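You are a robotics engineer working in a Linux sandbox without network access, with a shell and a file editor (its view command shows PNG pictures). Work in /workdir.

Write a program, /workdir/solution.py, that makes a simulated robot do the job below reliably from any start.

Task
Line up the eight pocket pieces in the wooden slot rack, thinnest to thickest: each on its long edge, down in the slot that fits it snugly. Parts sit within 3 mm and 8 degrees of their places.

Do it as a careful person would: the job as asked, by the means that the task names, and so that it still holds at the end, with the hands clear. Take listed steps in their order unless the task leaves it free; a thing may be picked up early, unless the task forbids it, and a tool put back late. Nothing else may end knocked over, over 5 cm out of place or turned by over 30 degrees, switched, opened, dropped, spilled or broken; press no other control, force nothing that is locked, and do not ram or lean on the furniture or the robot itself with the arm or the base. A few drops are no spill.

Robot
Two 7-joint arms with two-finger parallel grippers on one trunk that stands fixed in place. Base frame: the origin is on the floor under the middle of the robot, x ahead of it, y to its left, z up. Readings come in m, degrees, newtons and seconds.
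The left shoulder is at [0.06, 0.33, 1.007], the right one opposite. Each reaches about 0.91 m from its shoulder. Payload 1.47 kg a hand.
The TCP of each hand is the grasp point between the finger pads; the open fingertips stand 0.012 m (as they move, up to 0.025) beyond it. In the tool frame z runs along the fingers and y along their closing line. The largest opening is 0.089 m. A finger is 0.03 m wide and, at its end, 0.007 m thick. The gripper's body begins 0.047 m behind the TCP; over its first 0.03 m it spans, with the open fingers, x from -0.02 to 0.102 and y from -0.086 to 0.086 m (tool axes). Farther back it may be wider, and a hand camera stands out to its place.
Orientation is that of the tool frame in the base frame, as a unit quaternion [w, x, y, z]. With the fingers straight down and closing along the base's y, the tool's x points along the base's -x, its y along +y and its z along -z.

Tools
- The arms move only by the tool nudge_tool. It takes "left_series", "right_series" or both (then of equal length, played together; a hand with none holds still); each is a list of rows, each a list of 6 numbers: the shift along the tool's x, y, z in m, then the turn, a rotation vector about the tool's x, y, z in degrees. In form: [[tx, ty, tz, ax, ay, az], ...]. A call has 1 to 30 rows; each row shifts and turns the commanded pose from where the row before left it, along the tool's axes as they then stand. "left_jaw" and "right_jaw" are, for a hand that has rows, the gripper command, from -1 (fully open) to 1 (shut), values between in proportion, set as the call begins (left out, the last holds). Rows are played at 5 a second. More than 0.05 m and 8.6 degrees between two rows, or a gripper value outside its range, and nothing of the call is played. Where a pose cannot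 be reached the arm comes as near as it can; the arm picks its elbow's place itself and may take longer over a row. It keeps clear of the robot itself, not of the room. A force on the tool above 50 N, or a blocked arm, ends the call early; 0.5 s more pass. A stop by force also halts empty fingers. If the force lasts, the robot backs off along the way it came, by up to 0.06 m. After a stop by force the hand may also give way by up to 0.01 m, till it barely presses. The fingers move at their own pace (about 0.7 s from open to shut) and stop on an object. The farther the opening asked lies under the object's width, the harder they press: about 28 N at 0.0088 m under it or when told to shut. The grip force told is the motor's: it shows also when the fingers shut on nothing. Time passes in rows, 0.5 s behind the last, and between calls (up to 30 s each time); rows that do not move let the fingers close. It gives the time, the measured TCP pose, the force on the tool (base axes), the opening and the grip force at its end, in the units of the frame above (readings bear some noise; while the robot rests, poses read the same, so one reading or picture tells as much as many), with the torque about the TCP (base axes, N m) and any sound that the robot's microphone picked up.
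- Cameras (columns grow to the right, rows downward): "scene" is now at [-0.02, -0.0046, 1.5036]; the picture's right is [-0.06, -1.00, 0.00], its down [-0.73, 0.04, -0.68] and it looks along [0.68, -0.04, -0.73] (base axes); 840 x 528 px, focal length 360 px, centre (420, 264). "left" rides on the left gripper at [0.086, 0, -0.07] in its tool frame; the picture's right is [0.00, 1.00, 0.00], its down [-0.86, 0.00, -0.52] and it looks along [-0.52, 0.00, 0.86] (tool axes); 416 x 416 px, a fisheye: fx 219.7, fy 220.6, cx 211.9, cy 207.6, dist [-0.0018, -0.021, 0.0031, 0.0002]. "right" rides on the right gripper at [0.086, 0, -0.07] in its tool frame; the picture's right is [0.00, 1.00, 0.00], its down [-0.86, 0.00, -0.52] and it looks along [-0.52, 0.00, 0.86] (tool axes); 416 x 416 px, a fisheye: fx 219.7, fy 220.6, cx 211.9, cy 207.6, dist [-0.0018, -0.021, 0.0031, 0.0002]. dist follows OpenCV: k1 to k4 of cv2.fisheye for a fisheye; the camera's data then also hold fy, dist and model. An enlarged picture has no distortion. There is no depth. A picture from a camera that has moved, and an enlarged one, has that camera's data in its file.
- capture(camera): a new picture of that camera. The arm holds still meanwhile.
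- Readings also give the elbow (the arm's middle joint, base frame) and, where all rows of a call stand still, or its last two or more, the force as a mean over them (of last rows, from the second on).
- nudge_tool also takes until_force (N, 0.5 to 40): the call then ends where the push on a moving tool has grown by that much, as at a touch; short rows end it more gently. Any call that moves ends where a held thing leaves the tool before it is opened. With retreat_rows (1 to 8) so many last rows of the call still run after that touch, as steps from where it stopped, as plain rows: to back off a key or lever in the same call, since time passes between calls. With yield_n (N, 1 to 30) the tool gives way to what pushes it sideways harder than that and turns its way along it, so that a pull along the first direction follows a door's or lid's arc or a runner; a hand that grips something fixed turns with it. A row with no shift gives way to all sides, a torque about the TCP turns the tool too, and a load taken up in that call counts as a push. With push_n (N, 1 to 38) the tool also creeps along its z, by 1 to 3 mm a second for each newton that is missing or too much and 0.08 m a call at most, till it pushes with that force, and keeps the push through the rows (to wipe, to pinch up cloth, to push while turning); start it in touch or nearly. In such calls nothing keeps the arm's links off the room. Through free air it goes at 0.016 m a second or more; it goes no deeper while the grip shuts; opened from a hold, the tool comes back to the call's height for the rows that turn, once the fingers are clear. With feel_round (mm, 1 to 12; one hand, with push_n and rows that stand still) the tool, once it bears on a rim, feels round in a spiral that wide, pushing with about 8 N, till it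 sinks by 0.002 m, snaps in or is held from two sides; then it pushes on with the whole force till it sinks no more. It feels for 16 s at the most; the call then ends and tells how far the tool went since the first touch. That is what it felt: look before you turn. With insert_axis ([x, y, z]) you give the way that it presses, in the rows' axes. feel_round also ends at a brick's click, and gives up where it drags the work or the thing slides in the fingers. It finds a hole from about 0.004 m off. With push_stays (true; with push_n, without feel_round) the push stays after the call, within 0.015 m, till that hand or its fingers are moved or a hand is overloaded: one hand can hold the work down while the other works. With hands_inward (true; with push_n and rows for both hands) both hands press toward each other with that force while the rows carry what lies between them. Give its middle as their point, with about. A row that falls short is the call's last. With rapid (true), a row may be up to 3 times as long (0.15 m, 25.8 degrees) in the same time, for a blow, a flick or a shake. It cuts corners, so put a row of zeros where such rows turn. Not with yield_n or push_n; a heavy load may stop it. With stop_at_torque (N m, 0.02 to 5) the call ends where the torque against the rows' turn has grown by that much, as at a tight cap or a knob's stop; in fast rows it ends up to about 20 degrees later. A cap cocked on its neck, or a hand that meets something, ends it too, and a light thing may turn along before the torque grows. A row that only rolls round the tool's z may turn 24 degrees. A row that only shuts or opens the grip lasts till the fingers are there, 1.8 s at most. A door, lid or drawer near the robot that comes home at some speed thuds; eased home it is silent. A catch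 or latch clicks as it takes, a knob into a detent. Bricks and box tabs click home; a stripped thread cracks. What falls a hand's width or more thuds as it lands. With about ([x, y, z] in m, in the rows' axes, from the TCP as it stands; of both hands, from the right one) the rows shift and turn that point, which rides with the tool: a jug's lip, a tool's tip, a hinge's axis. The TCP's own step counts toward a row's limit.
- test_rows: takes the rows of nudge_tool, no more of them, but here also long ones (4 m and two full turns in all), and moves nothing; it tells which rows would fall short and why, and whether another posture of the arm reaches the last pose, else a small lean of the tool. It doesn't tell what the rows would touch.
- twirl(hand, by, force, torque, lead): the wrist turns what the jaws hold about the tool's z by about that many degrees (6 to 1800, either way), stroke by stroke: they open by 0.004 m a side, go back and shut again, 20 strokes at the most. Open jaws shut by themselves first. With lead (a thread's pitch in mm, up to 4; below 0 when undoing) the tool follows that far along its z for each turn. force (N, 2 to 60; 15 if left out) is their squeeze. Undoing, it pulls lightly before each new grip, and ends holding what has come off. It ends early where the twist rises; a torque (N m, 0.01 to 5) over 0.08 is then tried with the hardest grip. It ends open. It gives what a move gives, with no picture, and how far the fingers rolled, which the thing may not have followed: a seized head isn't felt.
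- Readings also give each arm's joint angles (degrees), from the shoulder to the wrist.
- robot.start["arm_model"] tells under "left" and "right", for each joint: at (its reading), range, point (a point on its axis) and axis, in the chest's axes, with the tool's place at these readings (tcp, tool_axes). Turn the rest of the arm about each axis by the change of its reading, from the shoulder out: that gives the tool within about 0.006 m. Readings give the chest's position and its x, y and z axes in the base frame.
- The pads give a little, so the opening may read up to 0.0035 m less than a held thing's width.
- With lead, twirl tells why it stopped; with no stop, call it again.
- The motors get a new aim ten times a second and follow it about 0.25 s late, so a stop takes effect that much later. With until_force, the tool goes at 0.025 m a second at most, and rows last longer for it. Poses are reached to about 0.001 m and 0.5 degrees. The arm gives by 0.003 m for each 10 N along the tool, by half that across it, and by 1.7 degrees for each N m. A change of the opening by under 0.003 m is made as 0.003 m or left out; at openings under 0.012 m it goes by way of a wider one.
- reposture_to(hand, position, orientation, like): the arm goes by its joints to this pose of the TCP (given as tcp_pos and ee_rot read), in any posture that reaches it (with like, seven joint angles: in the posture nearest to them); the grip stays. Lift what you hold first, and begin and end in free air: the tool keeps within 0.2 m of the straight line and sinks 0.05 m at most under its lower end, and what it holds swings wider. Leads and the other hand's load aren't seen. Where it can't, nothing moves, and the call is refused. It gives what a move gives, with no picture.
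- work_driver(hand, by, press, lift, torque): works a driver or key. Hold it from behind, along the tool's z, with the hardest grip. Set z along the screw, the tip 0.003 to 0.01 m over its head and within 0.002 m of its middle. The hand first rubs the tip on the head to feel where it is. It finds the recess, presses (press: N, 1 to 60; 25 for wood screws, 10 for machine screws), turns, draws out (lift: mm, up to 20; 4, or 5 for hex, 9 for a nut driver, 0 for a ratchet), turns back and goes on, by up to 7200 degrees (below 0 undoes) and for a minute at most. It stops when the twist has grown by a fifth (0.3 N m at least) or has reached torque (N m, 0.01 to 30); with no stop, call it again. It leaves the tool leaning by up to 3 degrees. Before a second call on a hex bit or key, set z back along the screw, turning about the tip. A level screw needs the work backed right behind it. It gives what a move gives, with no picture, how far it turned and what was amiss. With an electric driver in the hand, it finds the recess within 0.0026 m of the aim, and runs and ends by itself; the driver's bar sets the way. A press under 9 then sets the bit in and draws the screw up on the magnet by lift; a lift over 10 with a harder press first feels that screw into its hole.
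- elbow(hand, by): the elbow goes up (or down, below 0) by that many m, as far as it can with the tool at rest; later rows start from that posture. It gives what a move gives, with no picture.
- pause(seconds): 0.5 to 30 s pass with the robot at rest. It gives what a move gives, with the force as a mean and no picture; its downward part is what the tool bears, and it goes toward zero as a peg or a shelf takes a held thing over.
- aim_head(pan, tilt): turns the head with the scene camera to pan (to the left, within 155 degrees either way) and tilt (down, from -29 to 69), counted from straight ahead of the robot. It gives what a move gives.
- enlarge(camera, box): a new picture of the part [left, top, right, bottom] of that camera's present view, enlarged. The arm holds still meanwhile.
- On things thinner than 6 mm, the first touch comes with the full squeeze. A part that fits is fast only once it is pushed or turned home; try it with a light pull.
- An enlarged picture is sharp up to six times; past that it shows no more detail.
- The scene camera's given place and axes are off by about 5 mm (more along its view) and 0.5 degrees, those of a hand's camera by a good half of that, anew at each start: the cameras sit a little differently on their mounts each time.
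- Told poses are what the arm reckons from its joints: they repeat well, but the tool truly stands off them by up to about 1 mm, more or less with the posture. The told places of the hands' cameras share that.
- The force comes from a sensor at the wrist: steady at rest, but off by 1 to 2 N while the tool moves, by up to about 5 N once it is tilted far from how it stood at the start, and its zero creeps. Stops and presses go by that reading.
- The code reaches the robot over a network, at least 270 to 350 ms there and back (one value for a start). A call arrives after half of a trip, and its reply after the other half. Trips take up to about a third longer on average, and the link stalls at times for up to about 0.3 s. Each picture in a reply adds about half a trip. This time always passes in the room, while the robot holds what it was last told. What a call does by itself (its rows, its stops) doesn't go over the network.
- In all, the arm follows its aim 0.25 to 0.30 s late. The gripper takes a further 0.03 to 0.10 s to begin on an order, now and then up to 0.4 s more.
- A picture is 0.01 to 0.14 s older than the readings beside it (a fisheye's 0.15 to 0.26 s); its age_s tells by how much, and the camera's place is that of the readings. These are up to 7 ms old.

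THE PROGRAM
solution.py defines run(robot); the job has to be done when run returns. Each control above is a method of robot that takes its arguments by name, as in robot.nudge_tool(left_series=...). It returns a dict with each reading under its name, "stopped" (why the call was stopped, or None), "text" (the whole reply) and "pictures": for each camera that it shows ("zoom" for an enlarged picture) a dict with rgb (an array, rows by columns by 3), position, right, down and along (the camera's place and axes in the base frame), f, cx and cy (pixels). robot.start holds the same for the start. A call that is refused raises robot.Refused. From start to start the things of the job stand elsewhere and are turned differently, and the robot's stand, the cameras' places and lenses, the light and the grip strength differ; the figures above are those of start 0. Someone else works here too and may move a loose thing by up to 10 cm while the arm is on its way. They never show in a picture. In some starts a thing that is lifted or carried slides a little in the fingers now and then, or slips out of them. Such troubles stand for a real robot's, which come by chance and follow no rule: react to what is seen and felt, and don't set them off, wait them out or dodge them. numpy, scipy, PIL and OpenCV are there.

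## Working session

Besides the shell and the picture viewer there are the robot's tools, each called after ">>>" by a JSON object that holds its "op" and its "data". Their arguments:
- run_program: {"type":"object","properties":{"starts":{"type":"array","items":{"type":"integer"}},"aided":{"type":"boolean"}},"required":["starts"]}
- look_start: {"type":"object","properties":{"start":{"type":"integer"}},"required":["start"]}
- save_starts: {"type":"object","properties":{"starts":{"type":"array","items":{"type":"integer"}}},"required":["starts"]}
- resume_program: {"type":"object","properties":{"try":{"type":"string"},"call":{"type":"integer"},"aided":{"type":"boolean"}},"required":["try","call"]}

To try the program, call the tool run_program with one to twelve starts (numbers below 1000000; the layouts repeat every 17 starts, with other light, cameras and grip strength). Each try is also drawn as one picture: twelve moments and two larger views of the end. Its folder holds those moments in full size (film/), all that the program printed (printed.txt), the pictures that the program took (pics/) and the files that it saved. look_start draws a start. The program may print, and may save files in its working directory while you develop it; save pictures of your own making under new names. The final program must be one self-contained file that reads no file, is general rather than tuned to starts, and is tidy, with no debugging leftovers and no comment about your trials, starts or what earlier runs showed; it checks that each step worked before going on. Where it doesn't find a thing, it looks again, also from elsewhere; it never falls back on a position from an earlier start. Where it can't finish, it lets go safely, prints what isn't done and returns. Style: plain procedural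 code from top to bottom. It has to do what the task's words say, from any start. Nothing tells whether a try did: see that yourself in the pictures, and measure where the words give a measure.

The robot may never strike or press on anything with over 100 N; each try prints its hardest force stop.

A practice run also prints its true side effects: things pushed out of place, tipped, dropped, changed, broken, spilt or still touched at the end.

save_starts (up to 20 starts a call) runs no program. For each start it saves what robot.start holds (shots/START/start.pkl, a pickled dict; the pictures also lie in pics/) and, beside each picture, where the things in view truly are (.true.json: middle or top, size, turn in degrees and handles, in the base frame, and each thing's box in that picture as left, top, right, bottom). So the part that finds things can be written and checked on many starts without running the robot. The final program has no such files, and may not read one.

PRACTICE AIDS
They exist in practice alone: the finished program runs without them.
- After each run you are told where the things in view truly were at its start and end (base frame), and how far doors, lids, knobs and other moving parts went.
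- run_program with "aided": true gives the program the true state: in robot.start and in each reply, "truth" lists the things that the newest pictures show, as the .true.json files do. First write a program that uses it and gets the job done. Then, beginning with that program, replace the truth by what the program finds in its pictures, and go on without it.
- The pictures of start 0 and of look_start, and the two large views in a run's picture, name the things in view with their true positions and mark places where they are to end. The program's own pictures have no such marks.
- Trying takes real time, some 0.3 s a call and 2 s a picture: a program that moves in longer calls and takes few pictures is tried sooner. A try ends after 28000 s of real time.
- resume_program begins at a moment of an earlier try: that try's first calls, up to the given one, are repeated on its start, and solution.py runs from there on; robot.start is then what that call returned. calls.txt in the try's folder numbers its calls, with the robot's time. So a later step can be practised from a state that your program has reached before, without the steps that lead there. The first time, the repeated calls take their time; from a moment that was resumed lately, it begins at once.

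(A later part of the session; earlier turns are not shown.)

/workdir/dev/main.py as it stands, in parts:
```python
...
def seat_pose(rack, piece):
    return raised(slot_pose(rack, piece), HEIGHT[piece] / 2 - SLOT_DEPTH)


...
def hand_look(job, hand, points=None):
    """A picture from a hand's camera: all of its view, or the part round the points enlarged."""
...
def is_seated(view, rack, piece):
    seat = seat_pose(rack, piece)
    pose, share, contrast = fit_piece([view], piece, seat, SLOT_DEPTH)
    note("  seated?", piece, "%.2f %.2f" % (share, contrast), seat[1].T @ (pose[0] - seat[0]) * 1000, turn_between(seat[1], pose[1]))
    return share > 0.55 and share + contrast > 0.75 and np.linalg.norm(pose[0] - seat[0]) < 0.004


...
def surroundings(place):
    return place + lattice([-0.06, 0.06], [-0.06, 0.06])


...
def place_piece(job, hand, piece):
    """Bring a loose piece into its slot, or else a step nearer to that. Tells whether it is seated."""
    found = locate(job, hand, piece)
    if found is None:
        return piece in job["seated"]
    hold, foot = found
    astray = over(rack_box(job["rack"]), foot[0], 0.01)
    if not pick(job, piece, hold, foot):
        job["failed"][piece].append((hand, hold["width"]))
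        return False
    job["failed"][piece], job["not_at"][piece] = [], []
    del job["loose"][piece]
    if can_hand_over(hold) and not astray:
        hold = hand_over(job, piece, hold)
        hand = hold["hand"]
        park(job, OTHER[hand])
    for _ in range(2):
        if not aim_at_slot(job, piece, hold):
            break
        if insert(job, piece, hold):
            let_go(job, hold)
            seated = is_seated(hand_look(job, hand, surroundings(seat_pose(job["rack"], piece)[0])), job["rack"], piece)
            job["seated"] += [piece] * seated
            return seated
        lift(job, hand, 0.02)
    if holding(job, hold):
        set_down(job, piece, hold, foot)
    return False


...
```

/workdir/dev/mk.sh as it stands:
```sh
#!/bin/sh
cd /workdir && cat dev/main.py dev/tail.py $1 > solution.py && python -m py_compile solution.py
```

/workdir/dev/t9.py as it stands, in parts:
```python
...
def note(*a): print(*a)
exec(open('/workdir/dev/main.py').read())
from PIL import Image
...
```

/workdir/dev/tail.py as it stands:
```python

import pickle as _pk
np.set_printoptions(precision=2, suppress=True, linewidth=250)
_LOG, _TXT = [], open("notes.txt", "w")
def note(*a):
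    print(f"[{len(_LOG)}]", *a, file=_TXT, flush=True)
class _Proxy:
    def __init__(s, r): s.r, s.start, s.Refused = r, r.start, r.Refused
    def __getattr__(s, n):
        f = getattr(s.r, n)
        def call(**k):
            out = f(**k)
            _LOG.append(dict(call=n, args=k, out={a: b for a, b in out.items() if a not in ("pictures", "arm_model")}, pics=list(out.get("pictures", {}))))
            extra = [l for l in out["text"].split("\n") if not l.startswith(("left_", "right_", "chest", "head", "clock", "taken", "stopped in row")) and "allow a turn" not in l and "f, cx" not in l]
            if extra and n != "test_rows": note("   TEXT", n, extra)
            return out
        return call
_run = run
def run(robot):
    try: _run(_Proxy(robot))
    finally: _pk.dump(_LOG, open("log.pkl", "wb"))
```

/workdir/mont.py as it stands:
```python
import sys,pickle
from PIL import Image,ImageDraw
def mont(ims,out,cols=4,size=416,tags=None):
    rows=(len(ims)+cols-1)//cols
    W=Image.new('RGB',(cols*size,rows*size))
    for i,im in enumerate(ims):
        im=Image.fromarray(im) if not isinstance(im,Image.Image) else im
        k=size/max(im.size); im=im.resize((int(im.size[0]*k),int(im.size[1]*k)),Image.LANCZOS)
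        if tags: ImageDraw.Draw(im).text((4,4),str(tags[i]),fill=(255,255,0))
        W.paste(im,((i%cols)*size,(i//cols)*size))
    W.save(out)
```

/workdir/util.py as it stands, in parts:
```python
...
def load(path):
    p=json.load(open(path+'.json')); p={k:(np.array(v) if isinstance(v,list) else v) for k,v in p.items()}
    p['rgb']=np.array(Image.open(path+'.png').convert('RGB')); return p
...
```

```bash
cd /workdir && cat runs/011_start0/notes.txt | cut -c1-220; python - <<'EOF'
s=open('/workdir/dev/main.py').read()
s=s.replace('''            seated = is_seated(hand_look(job, hand, surroundings(seat_pose(job["rack"], piece)[0])), job["rack"], piece)
            job["seated"] += [piece] * seated
            return seated
''','''            if is_seated(hand_look(job, hand, surroundings(seat_pose(job["rack"], piece)[0])), job["rack"], piece):
                job["seated"].append(piece)
            return piece in job["seated"]
''')
open('/workdir/dev/main.py','w').write(s)
EOF
dev/mk.sh
```

```text
[7] boards [(0.84, array([0.71, 0.32]), 2), (0.84, array([ 0.69, -0.27]), -2)]
[7] find_rack 0.70 [678.  50.] 278
[7]   sight 0 2.23[759 365] 2.20[757 365] 2.10[ 650 -314]
[7]   sight 1 2.31[755 362] 1.90[ 648 -311] 1.89[ 646 -311]
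[7]   sight 2 2.60[ 741 -226] 2.57[ 741 -226] 1.81[669 365]
[7]   sight 3 2.01[660 269] 2.00[662 269] 1.67[670 364]
[7]   sight 4 2.56[664 359] 2.31[660 359] 1.92[ 653 -225]
[7]   sight 5 2.33[ 736 -315] 2.13[ 746 -319] 1.66[756 273]
[7]   sight 6 2.76[ 652 -223] 2.75[ 652 -223] 1.71[662 357]
[7]   sight 7 2.28[757 271] 2.20[755 271] 1.81[767 273]
[7] SURVEY seated [] {0: ([650, -314, 781], 'up'), 1: ([755, 362, 783], 'up'), 2: ([741, -226, 782], 'up'), 3: ([660, 269, 783], 'up'), 4: ([664, 359, 784], 'up'), 5: ([736, -315, 783], 'up'), 6: ([652, -223, 785], 'up')
[9] calib left [ 1.42  1.45  0.55 -0.    0.01  0.22] 0.01888609263431977
[10] find_rack 0.62 [672.  54.] 278
[10] fit_rack 0.62 [0.11 0.34 1.22 0.02 0.72 0.87] 25 48 150 208
[14] calib right [-0.02 -0.81  1.68  0.02 -0.01 -0.19] 0.011312762910004633
[15] find_rack 0.60 [670.11  54.34] 280
[15] fit_rack 0.77 [ 0.8  -0.86  1.59 -0.04  0.87 -1.02] 32 48 183 208
[17] shift [-7.08  3.48  0.  ] [-0.06  0.87  0.98]
[17] PIECE 7 left t=41
[19]   measure 7 1 0.83 0.56 [752.38 274.72 781.41] up -2 [0.83 0.64]
[21]   measure 7 2 0.89 0.82 [752.45 274.76 781.77] up -2 [0.89 0.46]
[21]   hold 7 0.04 {'hand': 'left', 'lean': 30, 'width': np.float64(0.022), 'rise': 0.014, 'ahead': 0.0} -2
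[24]   pick 7 True -0.1 0.022 [-0.2, -0.4, 0.0]
[27] fit_rack 0.93 [ 0.57 -0.49 -0.94  0.    0.28 -0.22] 6 7 19 19
[28]   mouth [-0.   -0.06  0.39] [ 0.02  0.23 -0.22]
[29]   down True [ 0.57 -1.63 14.04] [0.0, -0.2, 0.5]
[30]    TEXT nudge_tool ['the left tool went since the first touch: [-0.001, 0.0023, -0.0116]']
[30]   FEEL [-0.17  1.36  2.52] stopped in row 1 (left hand): it sank and bears again, or is held from two sides; the commanded pose is now the measured one
[33]   seated? 7 0.99 0.93 [0.51 1.91 1.51] [ 4.97  0.13 -0.17]
```

>>> {"op": "run_program", "data": {"starts": [0,8]}}

```text
start 0: the program ran to its end; ended at 314 s after 151 calls; force stops 0; side effects: none; picture: runs/012_start0/film.png
truly, at the start (base frame, m): slot rack middle [0.663, 0.053, 0.778], turned -81.0 degrees; bottle opener middle [0.646, -0.308, 0.781], turned -83.0 degrees; key finder middle [0.749, 0.365, 0.783], turned -94.0 degrees; keyring light middle [0.738, -0.221, 0.781], turned 81.0 degrees; pocket loupe middle [0.661, 0.272, 0.783], turned -78.0 degrees; pocket compass middle [0.659, 0.362, 0.784], turned 96.0 degrees; pill case middle [0.736, -0.311, 0.782], turned -100.0 degrees; pocket tape measure middle [0.648, -0.218, 0.785], turned -88.0 degrees; pocket level middle [0.751, 0.275, 0.781], turned -92.0 degrees; line-up parts board middle [0.705, 0.319, 0.764], turned -88.0 degrees
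truly, at the end (base frame, m): slot rack middle [0.662, 0.053, 0.778], turned -82.0 degrees; bottle opener middle [0.65, 0.192, 0.796], turned -82.0 degrees; key finder middle [0.655, 0.16, 0.798], turned -82.0 degrees; keyring light middle [0.66, 0.124, 0.796], turned 98.0 degrees; pocket loupe middle [0.665, 0.088, 0.797], turned -82.0 degrees; pocket compass middle [0.671, 0.049, 0.797], turned 98.0 degrees; pill case middle [0.677, 0.008, 0.795], turned -82.0 degrees; pocket tape measure middle [0.683, -0.034, 0.796], turned -82.0 degrees; pocket level middle [0.688, -0.078, 0.792], turned -83.0 degrees
truly, parts that move: tare key slides from 0 (shut) to 2 (open) mm: -0 at the start, -0 to -0 on the way, -0 at the end; scale power key slides from 0 (shut) to 2 (open) mm: -0 at the start, -0 to -0 on the way, -0 at the end; lifting lever turns from 0 (shut) to 38 (open) degrees: -0 at the start, -0 to -0 on the way, -0 at the end; carabiner gate turns from 0 (shut) to 32 (open) degrees: -0 at the start, -0 to -0 on the way, -0 at the end
All eight pieces stand in their slots.

start 8: the program ran to its end; ended at 518 s after 241 calls; force stops 0; side effects: none; picture: runs/012_start8/film.png
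truly, at the start (base frame, m): slot rack middle [0.651, -0.044, 0.775], turned -63.0 degrees; bottle opener middle [0.607, -0.42, 0.781], turned -81.0 degrees; key finder middle [0.711, 0.309, 0.783], turned -103.0 degrees; keyring light middle [0.694, -0.327, 0.781], turned 83.0 degrees; pocket loupe middle [0.611, 0.23, 0.783], turned -87.0 degrees; pocket compass middle [0.621, 0.32, 0.784], turned 87.0 degrees; pill case middle [0.697, -0.417, 0.782], turned -98.0 degrees; pocket tape measure middle [0.605, -0.33, 0.785], turned -86.0 degrees; pocket level middle [0.7, 0.22, 0.781], turned -101.0 degrees; line-up parts board middle [0.651, -0.374, 0.764], turned -89.0 degrees
truly, at the end (base frame, m): slot rack middle [0.648, -0.045, 0.775], turned -61.0 degrees; bottle opener middle [0.589, 0.082, 0.791], turned -61.0 degrees; key finder middle [0.603, 0.052, 0.793], turned -61.0 degrees; keyring light middle [0.619, 0.022, 0.791], turned 119.0 degrees; pocket loupe middle [0.637, -0.011, 0.793], turned -61.0 degrees; pocket compass middle [0.656, -0.045, 0.794], turned 119.0 degrees; pill case middle [0.677, -0.081, 0.792], turned -61.0 degrees; pocket tape measure middle [0.698, -0.119, 0.795], turned -61.0 degrees; pocket level middle [0.719, -0.158, 0.791], turned -62.0 degrees; line-up parts board middle [0.651, -0.374, 0.764], turned -89.0 degrees
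truly, parts that move: carabiner gate turns from 0 (shut) to 32 (open) degrees: -0 at the start, -0 to -0 on the way, -0 at the end; tare key slides from 0 (shut) to 2 (open) mm: -0 at the start, -0 to -0 on the way, -0 at the end; scale power key slides from 0 (shut) to 2 (open) mm: -0 at the start, -0 to -0 on the way, -0 at the end; lifting lever turns from 0 (shut) to 38 (open) degrees: -0 at the start, -0 to -0 on the way, -0 at the end; fob light button slides from 0 (shut) to 2 (open) mm: -0 at the start, -0 to -0 on the way, -0 at the end; orange pen thumb slider slides from 0 (shut) to 8 (open) mm: 0 at the start, 0 to 0 on the way, 0 at the end
All eight pieces stand in their slots.
```

```bash
cd /workdir && for r in 012_start0 012_start8; do echo == $r; grep -v "sight\|TEXT nudge_tool \['the\|  hold " runs/$r/notes.txt | cut -c1-170; done
```

```text
== 012_start0
[7] boards [(0.83, array([0.71, 0.32]), 2), (0.83, array([ 0.69, -0.27]), -2)]
[7] find_rack 0.70 [678.  50.] 278
[7] SURVEY seated [] {0: ([650, -314, 781], 'up'), 1: ([755, 362, 783], 'up'), 2: ([741, -226, 782], 'up'), 3: ([662, 269, 783], 'up'), 4: ([664, 359, 784], 'up'), 5: ([7
[9] calib left [ 1.43  1.45  0.54 -0.    0.01  0.22] 0.016950818662329142
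[10] find_rack 0.61 [672.  54.] 278
[10] fit_rack 0.64 [-0.04  0.36  1.51  0.01  0.81  0.69] 24 48 164 208
[14] calib right [-0.03 -0.81  1.68  0.02 -0.01 -0.19] 0.008307402881243703
[15] find_rack 0.61 [669.96  54.36] 280
[15] fit_rack 0.81 [ 0.88 -0.96  1.81  0.03  0.88 -1.12] 37 48 178 208
[17] shift [-7.15  3.4   0.  ] [0.02 0.88 0.88]
[17] PIECE 7 left t=41
[19]   measure 7 1 0.82 0.58 [752.42 274.86 781.43] up -2 [0.82 0.62]
[21]   measure 7 2 0.89 0.82 [752.95 275.5  783.6 ] up -2 [0.89 0.57]
[24]   pick 7 True -0.2 0.022 [0.1, 0.1, 0.2]
[27] fit_rack 1.00 [ 0.33 -0.33  0.1   0.01 -0.05 -0.24] 7 7 19 19
[28]   mouth [ 0.04 -1.01  1.29] [-0.08 -0.13 -0.16]
[29]   mouth [-0.06  0.32 -0.41] [-0.08 -0.13 -0.16]
[30]   down True [1.26 0.69 2.72] [2.6, -0.3, 0.6]
[31]   FEEL [-0.99  0.52  2.72] None
[33]    NOT ARRIVED left [-0.6  2.7 -6.2] [ 0.44 -0.44  0.25] None
[34]   seated? 7 0.98 0.92 [-1.16  0.84  1.22] [ 0.58 -0.08 -0.76]
[34] PIECE 4 left t=86
[36]   measure 4 1 0.96 0.40 [659.5  362.08 784.92] up 6 [0.96 0.36]
[38]   measure 4 2 0.92 0.53 [659.79 362.14 784.89] up 6 [0.92 0.4 ]
[41]   pick 4 True -0.1 0.016 [-0.1, 0.2, 0.1]
[44] fit_rack 1.00 [-1.04  1.32  1.78  0.03  0.63 -0.21] 15 15 66 66
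[45]   mouth [-0.46  0.15 -0.13] [ 0.02 -0.2   0.2 ]
[46]   down True [ 0.18 -0.44  1.79] [-0.3, 0.0, 0.1]
[49]   seated? 4 0.86 0.57 [ 1.19 -0.54  0.36] [-0.57  0.28  0.17]
[49] PIECE 3 left t=112
[51]   measure 3 1 0.85 0.29 [661.92 271.06 781.12] up 12 [0.85 0.3 ]
[53]   measure 3 2 0.84 0.20 [661.94 271.63 782.22] up 12 [0.84 0.33]
[56]   pick 3 True -0.2 0.0141 [-0.3, 0.3, 0.3]
[59] fit_rack 1.00 [-0.54 -0.91  2.16 -0.01  0.52 -0.08] 10 10 51 51
[60]   mouth [-0.04 -0.27  0.34] [0.04 0.16 0.09]
[61]   down True [-0.67 -0.09  0.34] [-0.1, 0.3, 0.5]
[64]   seated? 3 1.00 0.14 [2.33 0.25 2.72] [1.04 0.62 0.26]
[64] PIECE 1 left t=136
[66]   measure 1 1 1.00 0.77 [749.83 365.24 783.49] up 176 [1.   0.33]
[68]   measure 1 2 1.00 0.96 [749.94 365.23 783.57] up 176 [1.   0.31]
[71]   pick 1 True -0.3 0.0101 [-0.1, -0.3, 0.0]
[74] fit_rack 0.97 [0.92 0.89 2.58 0.02 0.49 0.04] 14 15 66 66
[75]   mouth [-0.28  0.26  0.31] [ 0.04  0.03 -0.06]
[76]   down True [ 0.18 -0.09  1.61] [0.2, -0.6, 0.3]
[79]   seated? 1 0.97 0.95 [ 0.73 -0.16  2.06] [0.08 0.17 0.  ]
[79] PIECE 0 right t=162
[83]   measure 0 1 0.81 0.59 [ 645.38 -308.98  780.06] up 7 [0.81 0.37]
[85]   measure 0 2 0.86 0.90 [ 645.65 -309.02  780.59] up 7 [0.86 0.4 ]
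[88]   pick 0 True -0.4 0.008 [-1.0, -0.5, 1.0]
[91] fit_rack 0.92 [-2.49 -0.78 -0.26 -0.   -0.06 -1.13] 3 3 5 6
[92]   mouth [1.07 0.53 0.35] [ 0.29 -0.13  0.19]
[93]   mouth [ 0.04 -0.46  0.64] [ 0.08 -0.16 -0.25]
[94]   mouth [-0.64  0.43 -0.4 ] [-0.35  0.31  0.19]
[96]   down True [-0.62  0.11  5.29] [-0.8, 0.2, 1.3]
[97]   FEEL [-2.17 -1.71  5.29] stopped in row 1 (right hand): it sank and bears again, or is held from two sides; the commanded pose is now the measured one
[100]   seated? 0 0.92 0.94 [-0.88 -1.49  1.24] [-3.1   0.03  1.13]
[100] PIECE 2 right t=207
[102]   measure 2 1 0.90 0.74 [ 737.97 -220.56  780.59] up 171 [0.9 0.4]
[104]   measure 2 2 0.96 0.90 [ 738.15 -220.42  781.13] up 171 [0.96 0.45]
[107]   pick 2 True 0.3 0.012 [-0.9, 0.3, 0.3]
[110] fit_rack 0.95 [ 1.21 -0.12  0.14 -0.    0.01  0.01] 3 3 9 10
[111]   mouth [ 0.35 -0.33  0.94] [-0.21  0.07  0.08]
[112]   down True [0.1  0.41 3.92] [-0.8, -0.1, 0.9]
[113]   FEEL [-0.25 -0.76  3.62] None
[115]    NOT ARRIVED right [-1.2 -2.  -7.6] [-0.47 -0.5   0.12] None
[116]   seated? 2 0.98 0.91 [-0.04 -0.58  0.48] [ 0.87 -0.05  1.27]
[116] PIECE 5 right t=252
[118]   measure 5 1 0.87 0.42 [ 736.07 -310.21  779.94] up 170 [0.87 0.46]
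[120]   measure 5 2 0.88 0.80 [ 735.95 -310.55  781.57] up 170 [0.88 0.48]
[123]   pick 5 True 0.1 0.0181 [-0.9, 0.5, 0.4]
[126] fit_rack 1.00 [0.24 0.   0.75 0.02 0.14 1.05] 9 9 42 42
[127]   mouth [ 0.93 -0.1   0.65] [-0.08  0.23 -0.  ]
[128]   down True [0.37 0.36 2.03] [-0.7, 0.3, 0.9]
[131]   seated? 5 1.00 0.51 [ 1.55 -0.3   2.63] [-0.86  0.09 -0.12]
[131] PIECE 6 right t=281
[133]   measure 6 1 0.98 0.43 [ 647.84 -218.85  784.52] up 2 [0.98 0.51]
[135]   measure 6 2 0.98 0.59 [ 647.98 -218.87  784.95] up 2 [0.98 0.47]
[138]   pick 6 True 0.2 0.0199 [-0.5, 0.6, 1.0]
[141] fit_rack 1.00 [ 0.03 -0.08  1.82  0.   -0.25 -0.05] 3 3 16 16
[142]   mouth [ 0.07 -0.28 -0.15] [0.3  0.12 0.25]
[143]   down True [0.62 0.37 0.04] [-0.8, 0.3, 1.0]
[146]   seated? 6 0.94 0.59 [ 1.11 -0.23  0.1 ] [ 2.18 -0.12  0.06]
[151] boards [(0.87, array([0.7 , 0.32]), 0), (0.89, array([ 0.69, -0.27]), -2)]
[151] find_rack 1.15 [668.  54.] 276
[151]   seated? 7 0.97 0.71 [ 2.84 -0.61  0.48] [ 4.38 -0.6   1.66]
[151]   seated? 4 0.94 0.59 [ 1.19 -0.53  0.62] [ 1.26 -1.59  2.1 ]
[151]   seated? 3 1.00 0.25 [ 0.59 -1.38  0.46] [-3.88 -1.17 -0.11]
[151]   seated? 1 0.89 0.87 [-1.07 -0.15  0.2 ] [-2.62 -0.51  1.72]
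[151]   seated? 0 0.95 0.75 [-1.44  0.4   0.29] [ 1.6  -1.06  2.4 ]
[151]   seated? 2 0.96 0.89 [ 0.1  -0.72  0.5 ] [-2.6  -1.52  1.08]
[151]   seated? 5 0.95 0.63 [ 1.62 -0.43  0.47] [ 6.32 -0.77  2.04]
[151]   seated? 6 0.83 0.52 [ 2.19 -0.58  0.49] [ 5.51 -0.89  2.24]
[151] SURVEY seated [7, 4, 3, 1, 0, 2, 5, 6] {}
== 012_start8
[7] boards [(0.82, array([0.65, 0.27]), -6), (0.84, array([ 0.65, -0.38]), 2)]
[7] find_rack 0.76 [654. -42.] 298
[7] SURVEY seated [] {0: ([604, -424, 781], 'up'), 1: ([706, 305, 783], 'up'), 2: ([691, -330, 782], 'up'), 3: ([604, 227, 783], 'up'), 4: ([615, 316, 784], 'up'), 5: ([6
[9] calib left [-0.68 -0.03 -1.29 -0.   -0.01  0.07] 0.00804191534517902
[10] find_rack 0.68 [658. -40.] 298
[10] fit_rack 0.60 [ 0.89 -0.31 -0.92  0.   -0.22 -0.71] 28 48 129 208
[14] calib right [ 2.07 -0.59  6.18 -0.17  0.21  0.07] 0.4084670624161241
[16] calib right [ 2.48 -0.46  7.19 -0.18  0.24  0.13] 0.5580026323871103
[18] calib right [-0.44 -1.13  0.27  0.04  0.   -0.15] 0.04332817997714772
[19] find_rack 0.66 [658.89 -40.31] 298
[19] fit_rack 0.78 [-1.72 -0.44 -2.4   0.01 -0.3  -0.48] 35 48 171 208
[21] shift [ 3.18  1.25 -0.  ] [ 0.01 -0.3  -0.48]
[21] PIECE 7 left t=45
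[23]   measure 7 1 0.72 0.56 [701.03 218.95 781.27] up 170 [0.72 0.47]
[25]   measure 7 2 0.80 0.66 [700.96 218.96 781.61] up 169 [0.8  0.51]
[28]   pick 7 True -1.0 0.022 [0.5, 0.4, 0.4]
[29]   spot 1.127376897117681 [670. 130. 760.] 0.0
[31]   set down [ 0.2  -0.6  -0.14] [0.2, -0.2, 0.4]
[38] boards [(0.9, array([0.66, 0.27]), -6), (0.84, array([ 0.65, -0.38]), 2)]
[38] find_rack 0.76 [656. -42.] 298
[38] SURVEY seated [] {0: ([608, -422, 781], 'up'), 1: ([708, 307, 783], 'up'), 2: ([695, -330, 782], 'up'), 3: ([608, 229, 783], 'up'), 4: ([619, 318, 784], 'up'), 5: ([
[38] PIECE 4 left t=77
[40]   measure 4 1 0.98 0.44 [621.95 319.43 785.35] up -2 [0.98 0.42]
[42]   measure 4 2 0.98 0.70 [621.96 319.32 785.18] up -3 [0.98 0.35]
[45]   pick 4 True -0.3 0.016 [0.7, -0.5, 0.0]
[48] fit_rack 0.98 [ 1.83  2.1  -0.47  0.02 -0.23 -0.42] 13 13 58 60
[49]   mouth [-0.59  0.35  0.12] [0.17 0.01 0.03]
[50]   down True [ 0.06 -0.13  0.82] [2.6, -0.5, 0.6]
[53]   seated? 4 0.84 0.51 [ 0.44 -0.72  0.36] [-1.4   0.01 -0.12]
[53] PIECE 3 left t=115
[55]   measure 3 1 0.89 0.17 [610.94 228.7  780.96] up 3 [0.89 0.42]
[57]   measure 3 2 0.82 0.18 [611.68 229.28 782.88] up 4 [0.82 0.27]
[60]   pick 3 True -0.7 0.0141 [0.4, 0.1, 0.2]
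[63] fit_rack 0.99 [-0.02 -0.99 -1.16  0.01 -0.17 -0.14] 9 9 38 39
[64]   mouth [-0.42 -0.26 -0.19] [ 0.04 -0.24 -0.17]
[65]   down True [-0.07 -0.01  0.63] [0.1, 0.3, 0.3]
[68]   seated? 3 0.98 0.22 [ 1.78 -0.58  2.83] [-1.12  0.43  1.02]
[68] PIECE 1 left t=139
[70]   measure 1 1 1.00 0.81 [711.59 309.03 783.51] up 167 [1.   0.35]
[72]   measure 1 2 1.00 0.95 [711.54 308.89 783.16] up 167 [1.   0.31]
[75]   pick 1 True 0.1 0.0101 [-0.1, 0.1, 0.6]
[78] fit_rack 1.00 [ 0.24  0.07 -1.02  0.04 -0.05  0.07] 15 15 70 70
[79]   mouth [0.58 0.23 0.27] [-0.11  0.16 -0.04]
[80]   down True [0.3  0.18 1.97] [0.0, 0.2, 0.6]
[83]   seated? 1 0.87 0.87 [ 2.24 -0.41  3.29] [ 0.83  0.42 -0.04]
[88] boards [(0.93, array([0.66, 0.27]), -6), (0.84, array([ 0.65, -0.38]), 2)]
[88] find_rack 0.63 [656. -42.] 298
[88]   seated? 4 0.82 0.50 [-0.35  1.35  0.19] [-0.62 -0.33 -0.37]
[88]   seated? 3 0.97 0.24 [0.07 1.02 0.05] [ 4.74  0.36 -0.47]
[88] SURVEY seated [4, 3] {0: ([608, -422, 781], 'up'), 1: ([599, 53, 805], 'up'), 2: ([695, -330, 782], 'up'), 5: ([698, -419, 782], 'up'), 6: ([605, -330, 785], 'up'), 
[88] PIECE 1 left t=171
[90]   seated? 1 0.96 0.96 [ 3.69 -0.99  2.26] [ 0.23  0.03 -0.56]
[90]   measure 1 1 0.95 0.92 [611.43  54.59 803.96] up 27 [0.95 0.29]
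[92]   seated? 1 0.94 0.87 [ 5.49 -0.19  2.86] [ 1.14  0.37 -0.58]
[92]   measure 1 2 0.90 0.83 [611.14  54.87 802.22] up 27 [0.9  0.44]
[95]   pick 1 True -0.1 0.0101 [0.1, -0.1, 0.3]
[98] fit_rack 1.00 [ 1.83  1.35 -0.67  0.03 -0.15 -0.57] 15 15 70 70
[99]   mouth [-0.17  0.31  0.1 ] [ 0.04 -0.06 -0.45]
[100]   down True [ 1.96  0.23 10.4 ] [1.9, 1.9, 0.9]
[101]   FEEL [0.48 0.21 9.6 ] None
[102]    NOT ARRIVED left [-2.1  0.  -5.5] [ 0.22 -0.42 -0.11] None
[104] fit_rack 1.00 [-0.57 -0.26 -0.84  0.04 -0.09  0.31] 15 15 70 70
[105]   mouth [ 0.56 -0.45  1.25] [-0.08  0.16  0.2 ]
[106]   mouth [-0.59  0.05 -1.55] [ 0.14 -0.26 -0.02]
[107]   down True [2.   0.16 9.85] [2.3, 1.5, 0.9]
[108]   FEEL [-0.75  1.16  9.15] None
[109]    NOT ARRIVED left [-1.4  0.  -5.9] [ 0.09 -0.33 -0.36] None
[109]   spot 0.17618549883574472 [610. 220. 768.] 0.0
[111]   set down [0.9  0.3  8.65] [-0.1, 0.0, 0.9]
[118] boards [(0.92, array([0.66, 0.27]), -6), (0.84, array([ 0.65, -0.38]), 2)]
[118] find_rack 0.71 [654. -42.] 298
[118]   seated? 4 0.75 0.49 [-0.54  1.01  0.22] [-0.1  -0.37  0.25]
[118]   seated? 3 0.97 0.25 [-0.74  0.74 -0.06] [5.47 0.6  0.16]
[118] SURVEY seated [4, 3] {0: ([608, -422, 781], 'up'), 1: ([606, 219, 783], 'up'), 2: ([695, -330, 782], 'up'), 5: ([698, -419, 782], 'up'), 6: ([605, -330, 785], 'up')
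[118] PIECE 1 left t=261
[120]   measure 1 1 1.00 0.88 [609.53 221.12 783.31] up 0 [1.   0.31]
[122]   measure 1 2 0.95 0.84 [609.12 220.74 781.7 ] up -0 [0.95 0.29]
[125]   pick 1 True -0.6 0.0101 [0.1, -0.1, 0.4]
[128] fit_rack 1.00 [ 1.41  0.58 -0.72  0.03 -0.09  0.22] 15 15 70 70
[129]   mouth [ 0.67  0.22 -0.06] [-0.16  0.02  0.2 ]
[130]   down True [ 0.2   0.11 10.04] [-0.2, 0.1, 0.1]
[131]   FEEL [0.65 0.34 0.04] stopped in row 1 (left hand): it sank and bears again, or is held from two sides; the commanded pose is now the measured one
[134]   seated? 1 0.89 0.88 [ 2.33 -0.06  3.34] [0.63 0.42 0.09]
[139] boards [(0.92, array([0.66, 0.27]), -6), (0.84, array([ 0.65, -0.38]), 2)]
[139] find_rack 0.64 [654. -42.] 298
[139]   seated? 4 0.79 0.49 [-0.63  1.01  0.17] [-0.01 -0.28  0.16]
[139]   seated? 3 0.97 0.25 [-0.66  0.72  0.05] [5.01 0.34 0.22]
[139] SURVEY seated [4, 3] {0: ([608, -422, 781], 'up'), 1: ([595, 51, 805], 'up'), 2: ([695, -330, 782], 'up'), 5: ([698, -419, 782], 'up'), 6: ([605, -330, 785], 'up'),
[139] PIECE 0 right t=303
[141]   measure 0 1 0.82 0.60 [ 605.72 -420.35  779.66] up 10 [0.82 0.41]
[143]   measure 0 2 0.75 0.82 [ 602.61 -420.95  779.41] up 10 [0.75 0.4 ]
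[146]   pick 0 True -0.4 0.008 [0.1, -0.1, 0.7]
[149] fit_rack 0.92 [ 1.72  0.95 -1.09 -0.   -0.24  0.63] 6 6 20 24
[150]   mouth [ 0.2  -0.52 -0.13] [-0.01  0.24  0.05]
[151]   mouth [ 0.03 -0.2  -0.22] [-0.01  0.24  0.05]
[152]   down True [-0.26  0.17  9.25] [-0.6, -0.9, 1.8]
[153]   FEEL [-1.79 -0.09  0.45] stopped in row 1 (right hand): it sank and bears again, or is held from two sides; the commanded pose is now the measured one
[156]   seated? 0 0.80 0.84 [-1.09 -0.51  1.47] [ 0.41 -0.07 -0.4 ]
[156] PIECE 2 right t=344
[158]   measure 2 1 0.93 0.54 [ 693.93 -326.92  780.19] up 173 [0.93 0.39]
[160]   measure 2 2 0.92 0.61 [ 694.6  -327.54  782.2 ] up 173 [0.92 0.37]
[163]   pick 2 True -0.2 0.012 [0.0, 0.2, 0.9]
[166] fit_rack 0.86 [-1.07 -0.77 -4.04  0.01 -0.77 -0.07] 6 6 24 33
[167]   mouth [ 0.4  -0.09 -0.01] [-0.01  0.27  0.08]
[168]   down True [1.12 0.44 5.49] [0.2, 0.1, 1.4]
[169]   FEEL [-1.18 -1.27  5.27] None
[171]    NOT ARRIVED right [  2.2 -11.9  -6.8] [-1.22 -0.79  0.58] None
[172]   seated? 2 0.92 0.45 [-0.49 -0.3   2.6 ] [-1.61  0.84  0.13]
[172] PIECE 5 right t=390
[174]   measure 5 1 0.87 0.52 [ 696.48 -417.97  779.9 ] up 172 [0.87 0.63]
[176]   measure 5 2 0.88 0.77 [ 696.05 -418.17  781.15] up 172 [0.88 0.48]
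[179]   pick 5 True -0.1 0.0181 [0.1, -0.2, 0.4]
[182] fit_rack 1.00 [ 0.19 -0.27 -0.54  0.02  0.3   0.04] 9 9 44 44
[183]   mouth [ 0.09 -0.01 -0.81] [ 0.06 -0.05  0.  ]
[184]   down True [0.25 0.12 0.09] [0.5, 0.1, 0.8]
[187]   seated? 5 1.00 0.95 [ 0.55  0.03 -0.48] [ 0.07 -0.57  0.7 ]
[187] PIECE 6 right t=418
[189]   measure 6 1 0.97 0.48 [ 604.16 -330.6   784.58] up 4 [0.97 0.55]
[191]   measure 6 2 0.99 0.75 [ 604.12 -330.37  784.09] up 5 [0.99 0.48]
[194]   pick 6 True 0.4 0.0 [0.1, 0.1, 0.6]
[201] boards [(0.92, array([0.66, 0.27]), -6), (0.92, array([ 0.65, -0.38]), 2)]
[201] find_rack 0.80 [654. -42.] 298
[201]   seated? 4 0.94 0.51 [-1.69  0.67  0.11] [0.57 0.   0.65]
[201]   seated? 3 0.97 0.28 [-1.85  0.31 -0.04] [0.36 0.21 0.37]
[201]   seated? 0 0.85 0.27 [-3.42  0.66  0.35] [ 7.41 -0.69  0.92]
[201]   seated? 2 0.75 0.45 [-2.74  0.63 -0.31] [-18.63   0.51  -0.36]
[201]   seated? 5 0.96 0.69 [-0.65  0.34  0.22] [1.47 0.04 0.53]
[201] SURVEY seated [4, 3, 0, 2, 5] {1: ([593, 51, 805], 'up'), 6: ([622, -409, 785], 'up'), 7: ([663, 127, 774], 'up')}
[201] PIECE 6 right t=439
[203]   measure 6 1 0.98 0.52 [ 620.13 -408.92  784.57] up -1 [0.98 0.52]
[205]   measure 6 2 1.00 0.73 [ 620.2  -408.85  784.66] up -1 [1.   0.46]
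[208]   pick 6 True -0.8 0.0199 [0.1, 0.4, 1.1]
[211] fit_rack 0.94 [ 0.36 -0.23 -0.45  0.02  0.33  0.59] 8 9 37 37
[212]   mouth [-0.58  0.76 -0.08] [-0.23  0.3  -0.06]
[213]   mouth [ 0.63  0.07 -0.52] [ 0.01 -0.23 -0.01]
[214]   down True [0.89 0.22 0.4 ] [0.1, -0.4, 1.2]
[217]   seated? 6 0.95 0.91 [1.14 0.16 1.36] [ 0.53 -0.11  0.09]
[217] PIECE 7 right t=475
[219]   measure 7 1 0.85 0.75 [669.45 127.61 771.89] up 0 [0.85 0.49]
[221]   measure 7 2 0.92 0.89 [668.78 128.1  769.74] up 0 [0.92 0.56]
[224]   pick 7 True -0.5 0.022 [0.2, 0.2, 1.1]
[227] fit_rack 1.00 [ 0.29  0.97 -1.61 -0.    0.34 -0.12] 3 3 10 10
[228]   mouth [ 0.43 -0.05  0.29] [-0.09  0.2  -0.06]
[229]   down True [ 0.55 -0.34  1.54] [0.3, -0.3, 0.8]
[232]   seated? 7 0.99 0.91 [ 0.65 -0.48  1.99] [-0.31 -0.09  0.04]
[232] PIECE 1 left t=503
[236]   seated? 1 0.98 0.97 [-0.37 -1.29  2.13] [ 0.04  0.01 -0.02]
[241] boards [(0.93, array([0.66, 0.27]), -6), (0.92, array([ 0.65, -0.38]), 2)]
[241] find_rack 1.04 [652. -44.] 298
[241]   seated? 4 0.87 0.50 [1.04 1.49 0.16] [ 0.65 -0.11  0.6 ]
[241]   seated? 3 0.95 0.26 [ 0.82  1.16 -0.01] [0.52 0.15 0.4 ]
[241]   seated? 0 0.85 0.26 [-0.76  1.41  0.31] [ 7.02 -0.56  0.85]
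[241]   seated? 2 0.86 0.72 [-0.22  1.26 -0.14] [-0.28  0.47  0.78]
[241]   seated? 5 0.88 0.69 [1.9  1.15 0.28] [1.39 0.04 0.52]
[241]   seated? 6 0.87 0.75 [2.01 1.64 0.53] [ 3.41 -0.2   0.15]
[241]   seated? 7 0.93 0.72 [3.57 1.5  0.45] [-0.98 -0.83  1.02]
[241]   seated? 1 0.95 0.74 [0.16 1.12 0.25] [ 2.78 -0.41  0.72]
[241] SURVEY seated [4, 3, 0, 2, 5, 6, 7, 1] {}
```

```bash
cd /workdir && python - <<'EOF'
import pickle,numpy as np
np.set_printoptions(precision=1,suppress=True,linewidth=200)
for r,rng,h in (('012_start8',range(167,172),'right'),('012_start8',range(99,103),'left'),('012_start0',range(29,34),'left'),('012_start0',range(111,116),'right')):
    L=pickle.load(open('runs/%s/log.pkl'%r,'rb'))
    for k in rng:
        l=L[k];o=l['out']
        if h+'_tcp_pos' not in o: continue
        print(k+1,l['call'],{a:(b if not a.endswith('series') else len(b)) for a,b in l['args'].items() if a!='insert_axis'},np.array(o[h+'_tcp_pos'])*1000,o[h+'_contact_force'],o[h+'_finger_gap'],o['clock'],o['stopped'])
        if 'feel_round' in l['args']: print(o['text'][:100], '...', o['text'][-200:])
    print()
EOF
```

```text
168 nudge_tool {'right_series': 9, 'until_force': 6} [620.8  22.7 816.4] [0.2, 0.1, 1.4] 0.012 369.1 stopped in row 8 (right hand): the force on the tool changed by as much as was asked; the commanded pose now lies on the row's line, as far along as the tool got
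169 nudge_tool {'right_series': 1, 'push_n': 10, 'feel_round': 4} [619.6  20.1 816.2] [1.4, 14.2, 5.1] 0.012 386.5 None
clock: 386.5
left_tcp_pos: [0.4011, 0.5996, 1.0199]
left_ee_rot: [0.0, 0.954, 0.299, -0.001]
left_co ... t since the first touch: [-0.0009, -0.0024, -0.0001]
chest position: [-0.0004, 0.0002, 1.0069]
chest axes: [[1.0, 0.0, 0.0001], [0.0, 1.0, -0.0003], [-0.0001, 0.0003, 1.0]]
head pan, tilt: [0.1, 47.9]
170 nudge_tool {'right_series': 1, 'right_jaw': 0.45945945945945943} [619.8  19.7 816.4] [0.1, 0.0, 0.4] 0.0239 388.2 None
171 nudge_tool {'right_series': 4} [621.8   8.2 869.4] [0.4, -0.3, 0.0] 0.0239 390.0 None

100 nudge_tool {'left_series': 9, 'until_force': 6} [610.1  55.5 825.4] [1.9, 1.9, 0.9] 0.0101 203.6 stopped in row 6 (left hand): the force on the tool changed by as much as was asked; the commanded pose now lies on the row's line, as far along as the tool got
101 nudge_tool {'left_series': 1, 'push_n': 10, 'feel_round': 4} [608.8  54.8 824.6] [0.4, 2.6, 8.6] 0.0101 221.1 None
clock: 221.1
left_tcp_pos: [0.6088, 0.0548, 0.8246]
left_ee_rot: [0.001, 0.971, 0.24, 0.003]
left_co ... ol went since the first touch: [-0.0013, -0.0004, -0.0006]
chest position: [-0.0004, -0.0001, 1.0069]
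chest axes: [[1.0, 0.0, 0.0002], [0.0, 1.0, 0.0], [-0.0002, 0.0, 1.0]]
head pan, tilt: [0.1, 47.9]
102 nudge_tool {'left_series': 2} [606.7  54.8 839.1] [0.0, 0.0, 0.4] 0.0101 222.4 None
103 nudge_tool {'left_series': 2} [586.5  43.4 864. ] [-0.2, 0.2, 0.1] 0.0101 223.9 None

30 nudge_tool {'left_series': 9, 'until_force': 6} [680.6 -79.3 822.9] [2.6, -0.3, 0.6] 0.022 65.8 stopped in row 9 (left hand): the force on the tool changed by as much as was asked; the commanded pose now lies on the row's line, as far along as the tool got
31 nudge_tool {'left_series': 1, 'push_n': 10, 'feel_round': 4} [678.4 -79.8 822.9] [2.8, -1.8, 5.3] 0.022 83.2 None
clock: 83.2
left_tcp_pos: [0.6784, -0.0798, 0.8229]
left_ee_rot: [-0.028, 0.965, 0.06, 0.255]
left_c ... e left tool went since the first touch: [-0.002, -0.0003, 0.0]
chest position: [-0.0001, 0.0, 1.007]
chest axes: [[1.0, 0.0, 0.0001], [0.0, 1.0, 0.0], [-0.0001, 0.0, 1.0]]
head pan, tilt: [-0.1, 48.0]
32 nudge_tool {'left_series': 1, 'left_jaw': 0.23423423423423417} [678.3 -79.8 822.8] [-0.4, -0.1, -0.1] 0.034 84.9 None
33 nudge_tool {'left_series': 4} [677.8 -77.1 876.7] [-0.3, -0.2, -0.6] 0.034 86.5 None

112 nudge_tool {'right_series': 9, 'until_force': 6} [648.3 123.8 824.3] [-0.8, -0.1, 0.9] 0.012 231.5 stopped in row 9 (right hand): the force on the tool changed by as much as was asked; the commanded pose now lies on the row's line, as far along as the tool got
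113 nudge_tool {'right_series': 1, 'push_n': 10, 'feel_round': 4} [648.1 122.6 824. ] [-1.9, 1.0, 8.9] 0.012 249.0 None
clock: 249.0
left_tcp_pos: [0.4008, 0.5996, 1.0202]
left_ee_rot: [0.002, 0.953, 0.301, 0.0]
left_con ... t tool went since the first touch: [-0.0005, -0.0013, -0.0001]
chest position: [-0.0002, 0.0, 1.007]
chest axes: [[1.0, 0.0, 0.0002], [0.0, 1.0, 0.0], [-0.0002, 0.0, 1.0]]
head pan, tilt: [-0.1, 48.0]
114 nudge_tool {'right_series': 1, 'right_jaw': 0.45945945945945943} [648.1 122.5 824.2] [-0.8, -0.1, 1.0] 0.0239 250.6 None
115 nudge_tool {'right_series': 3} [646.9 120.6 876.4] [-0.9, -0.1, 0.2] 0.0239 252.2 None
```

```bash
cd /workdir && ls runs/012_start8/pics/*.png | head -16 && python - <<'EOF'
import glob,sys
from PIL import Image
from mont import mont
f=[x for x in sorted(glob.glob('runs/012_start8/pics/*.png')) if '/000' not in x]
mont([Image.open(x) for x in f[4:10]+f[10:16]],'pics/m.png',4,400,[x[-14:] for x in f[4:16]])
EOF
```

```text
runs/012_start8/pics/000_left.png
runs/012_start8/pics/000_right.png
runs/012_start8/pics/000_scene.png
runs/012_start8/pics/002_scene.png
runs/012_start8/pics/006_zoom.png
runs/012_start8/pics/007_zoom.png
runs/012_start8/pics/008_zoom.png
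runs/012_start8/pics/011_zoom.png
runs/012_start8/pics/012_left.png
runs/012_start8/pics/017_zoom.png
runs/012_start8/pics/020_zoom.png
runs/012_start8/pics/022_zoom.png
runs/012_start8/pics/023_right.png
runs/012_start8/pics/028_zoom.png
runs/012_start8/pics/031_zoom.png
runs/012_start8/pics/046_zoom.png
```

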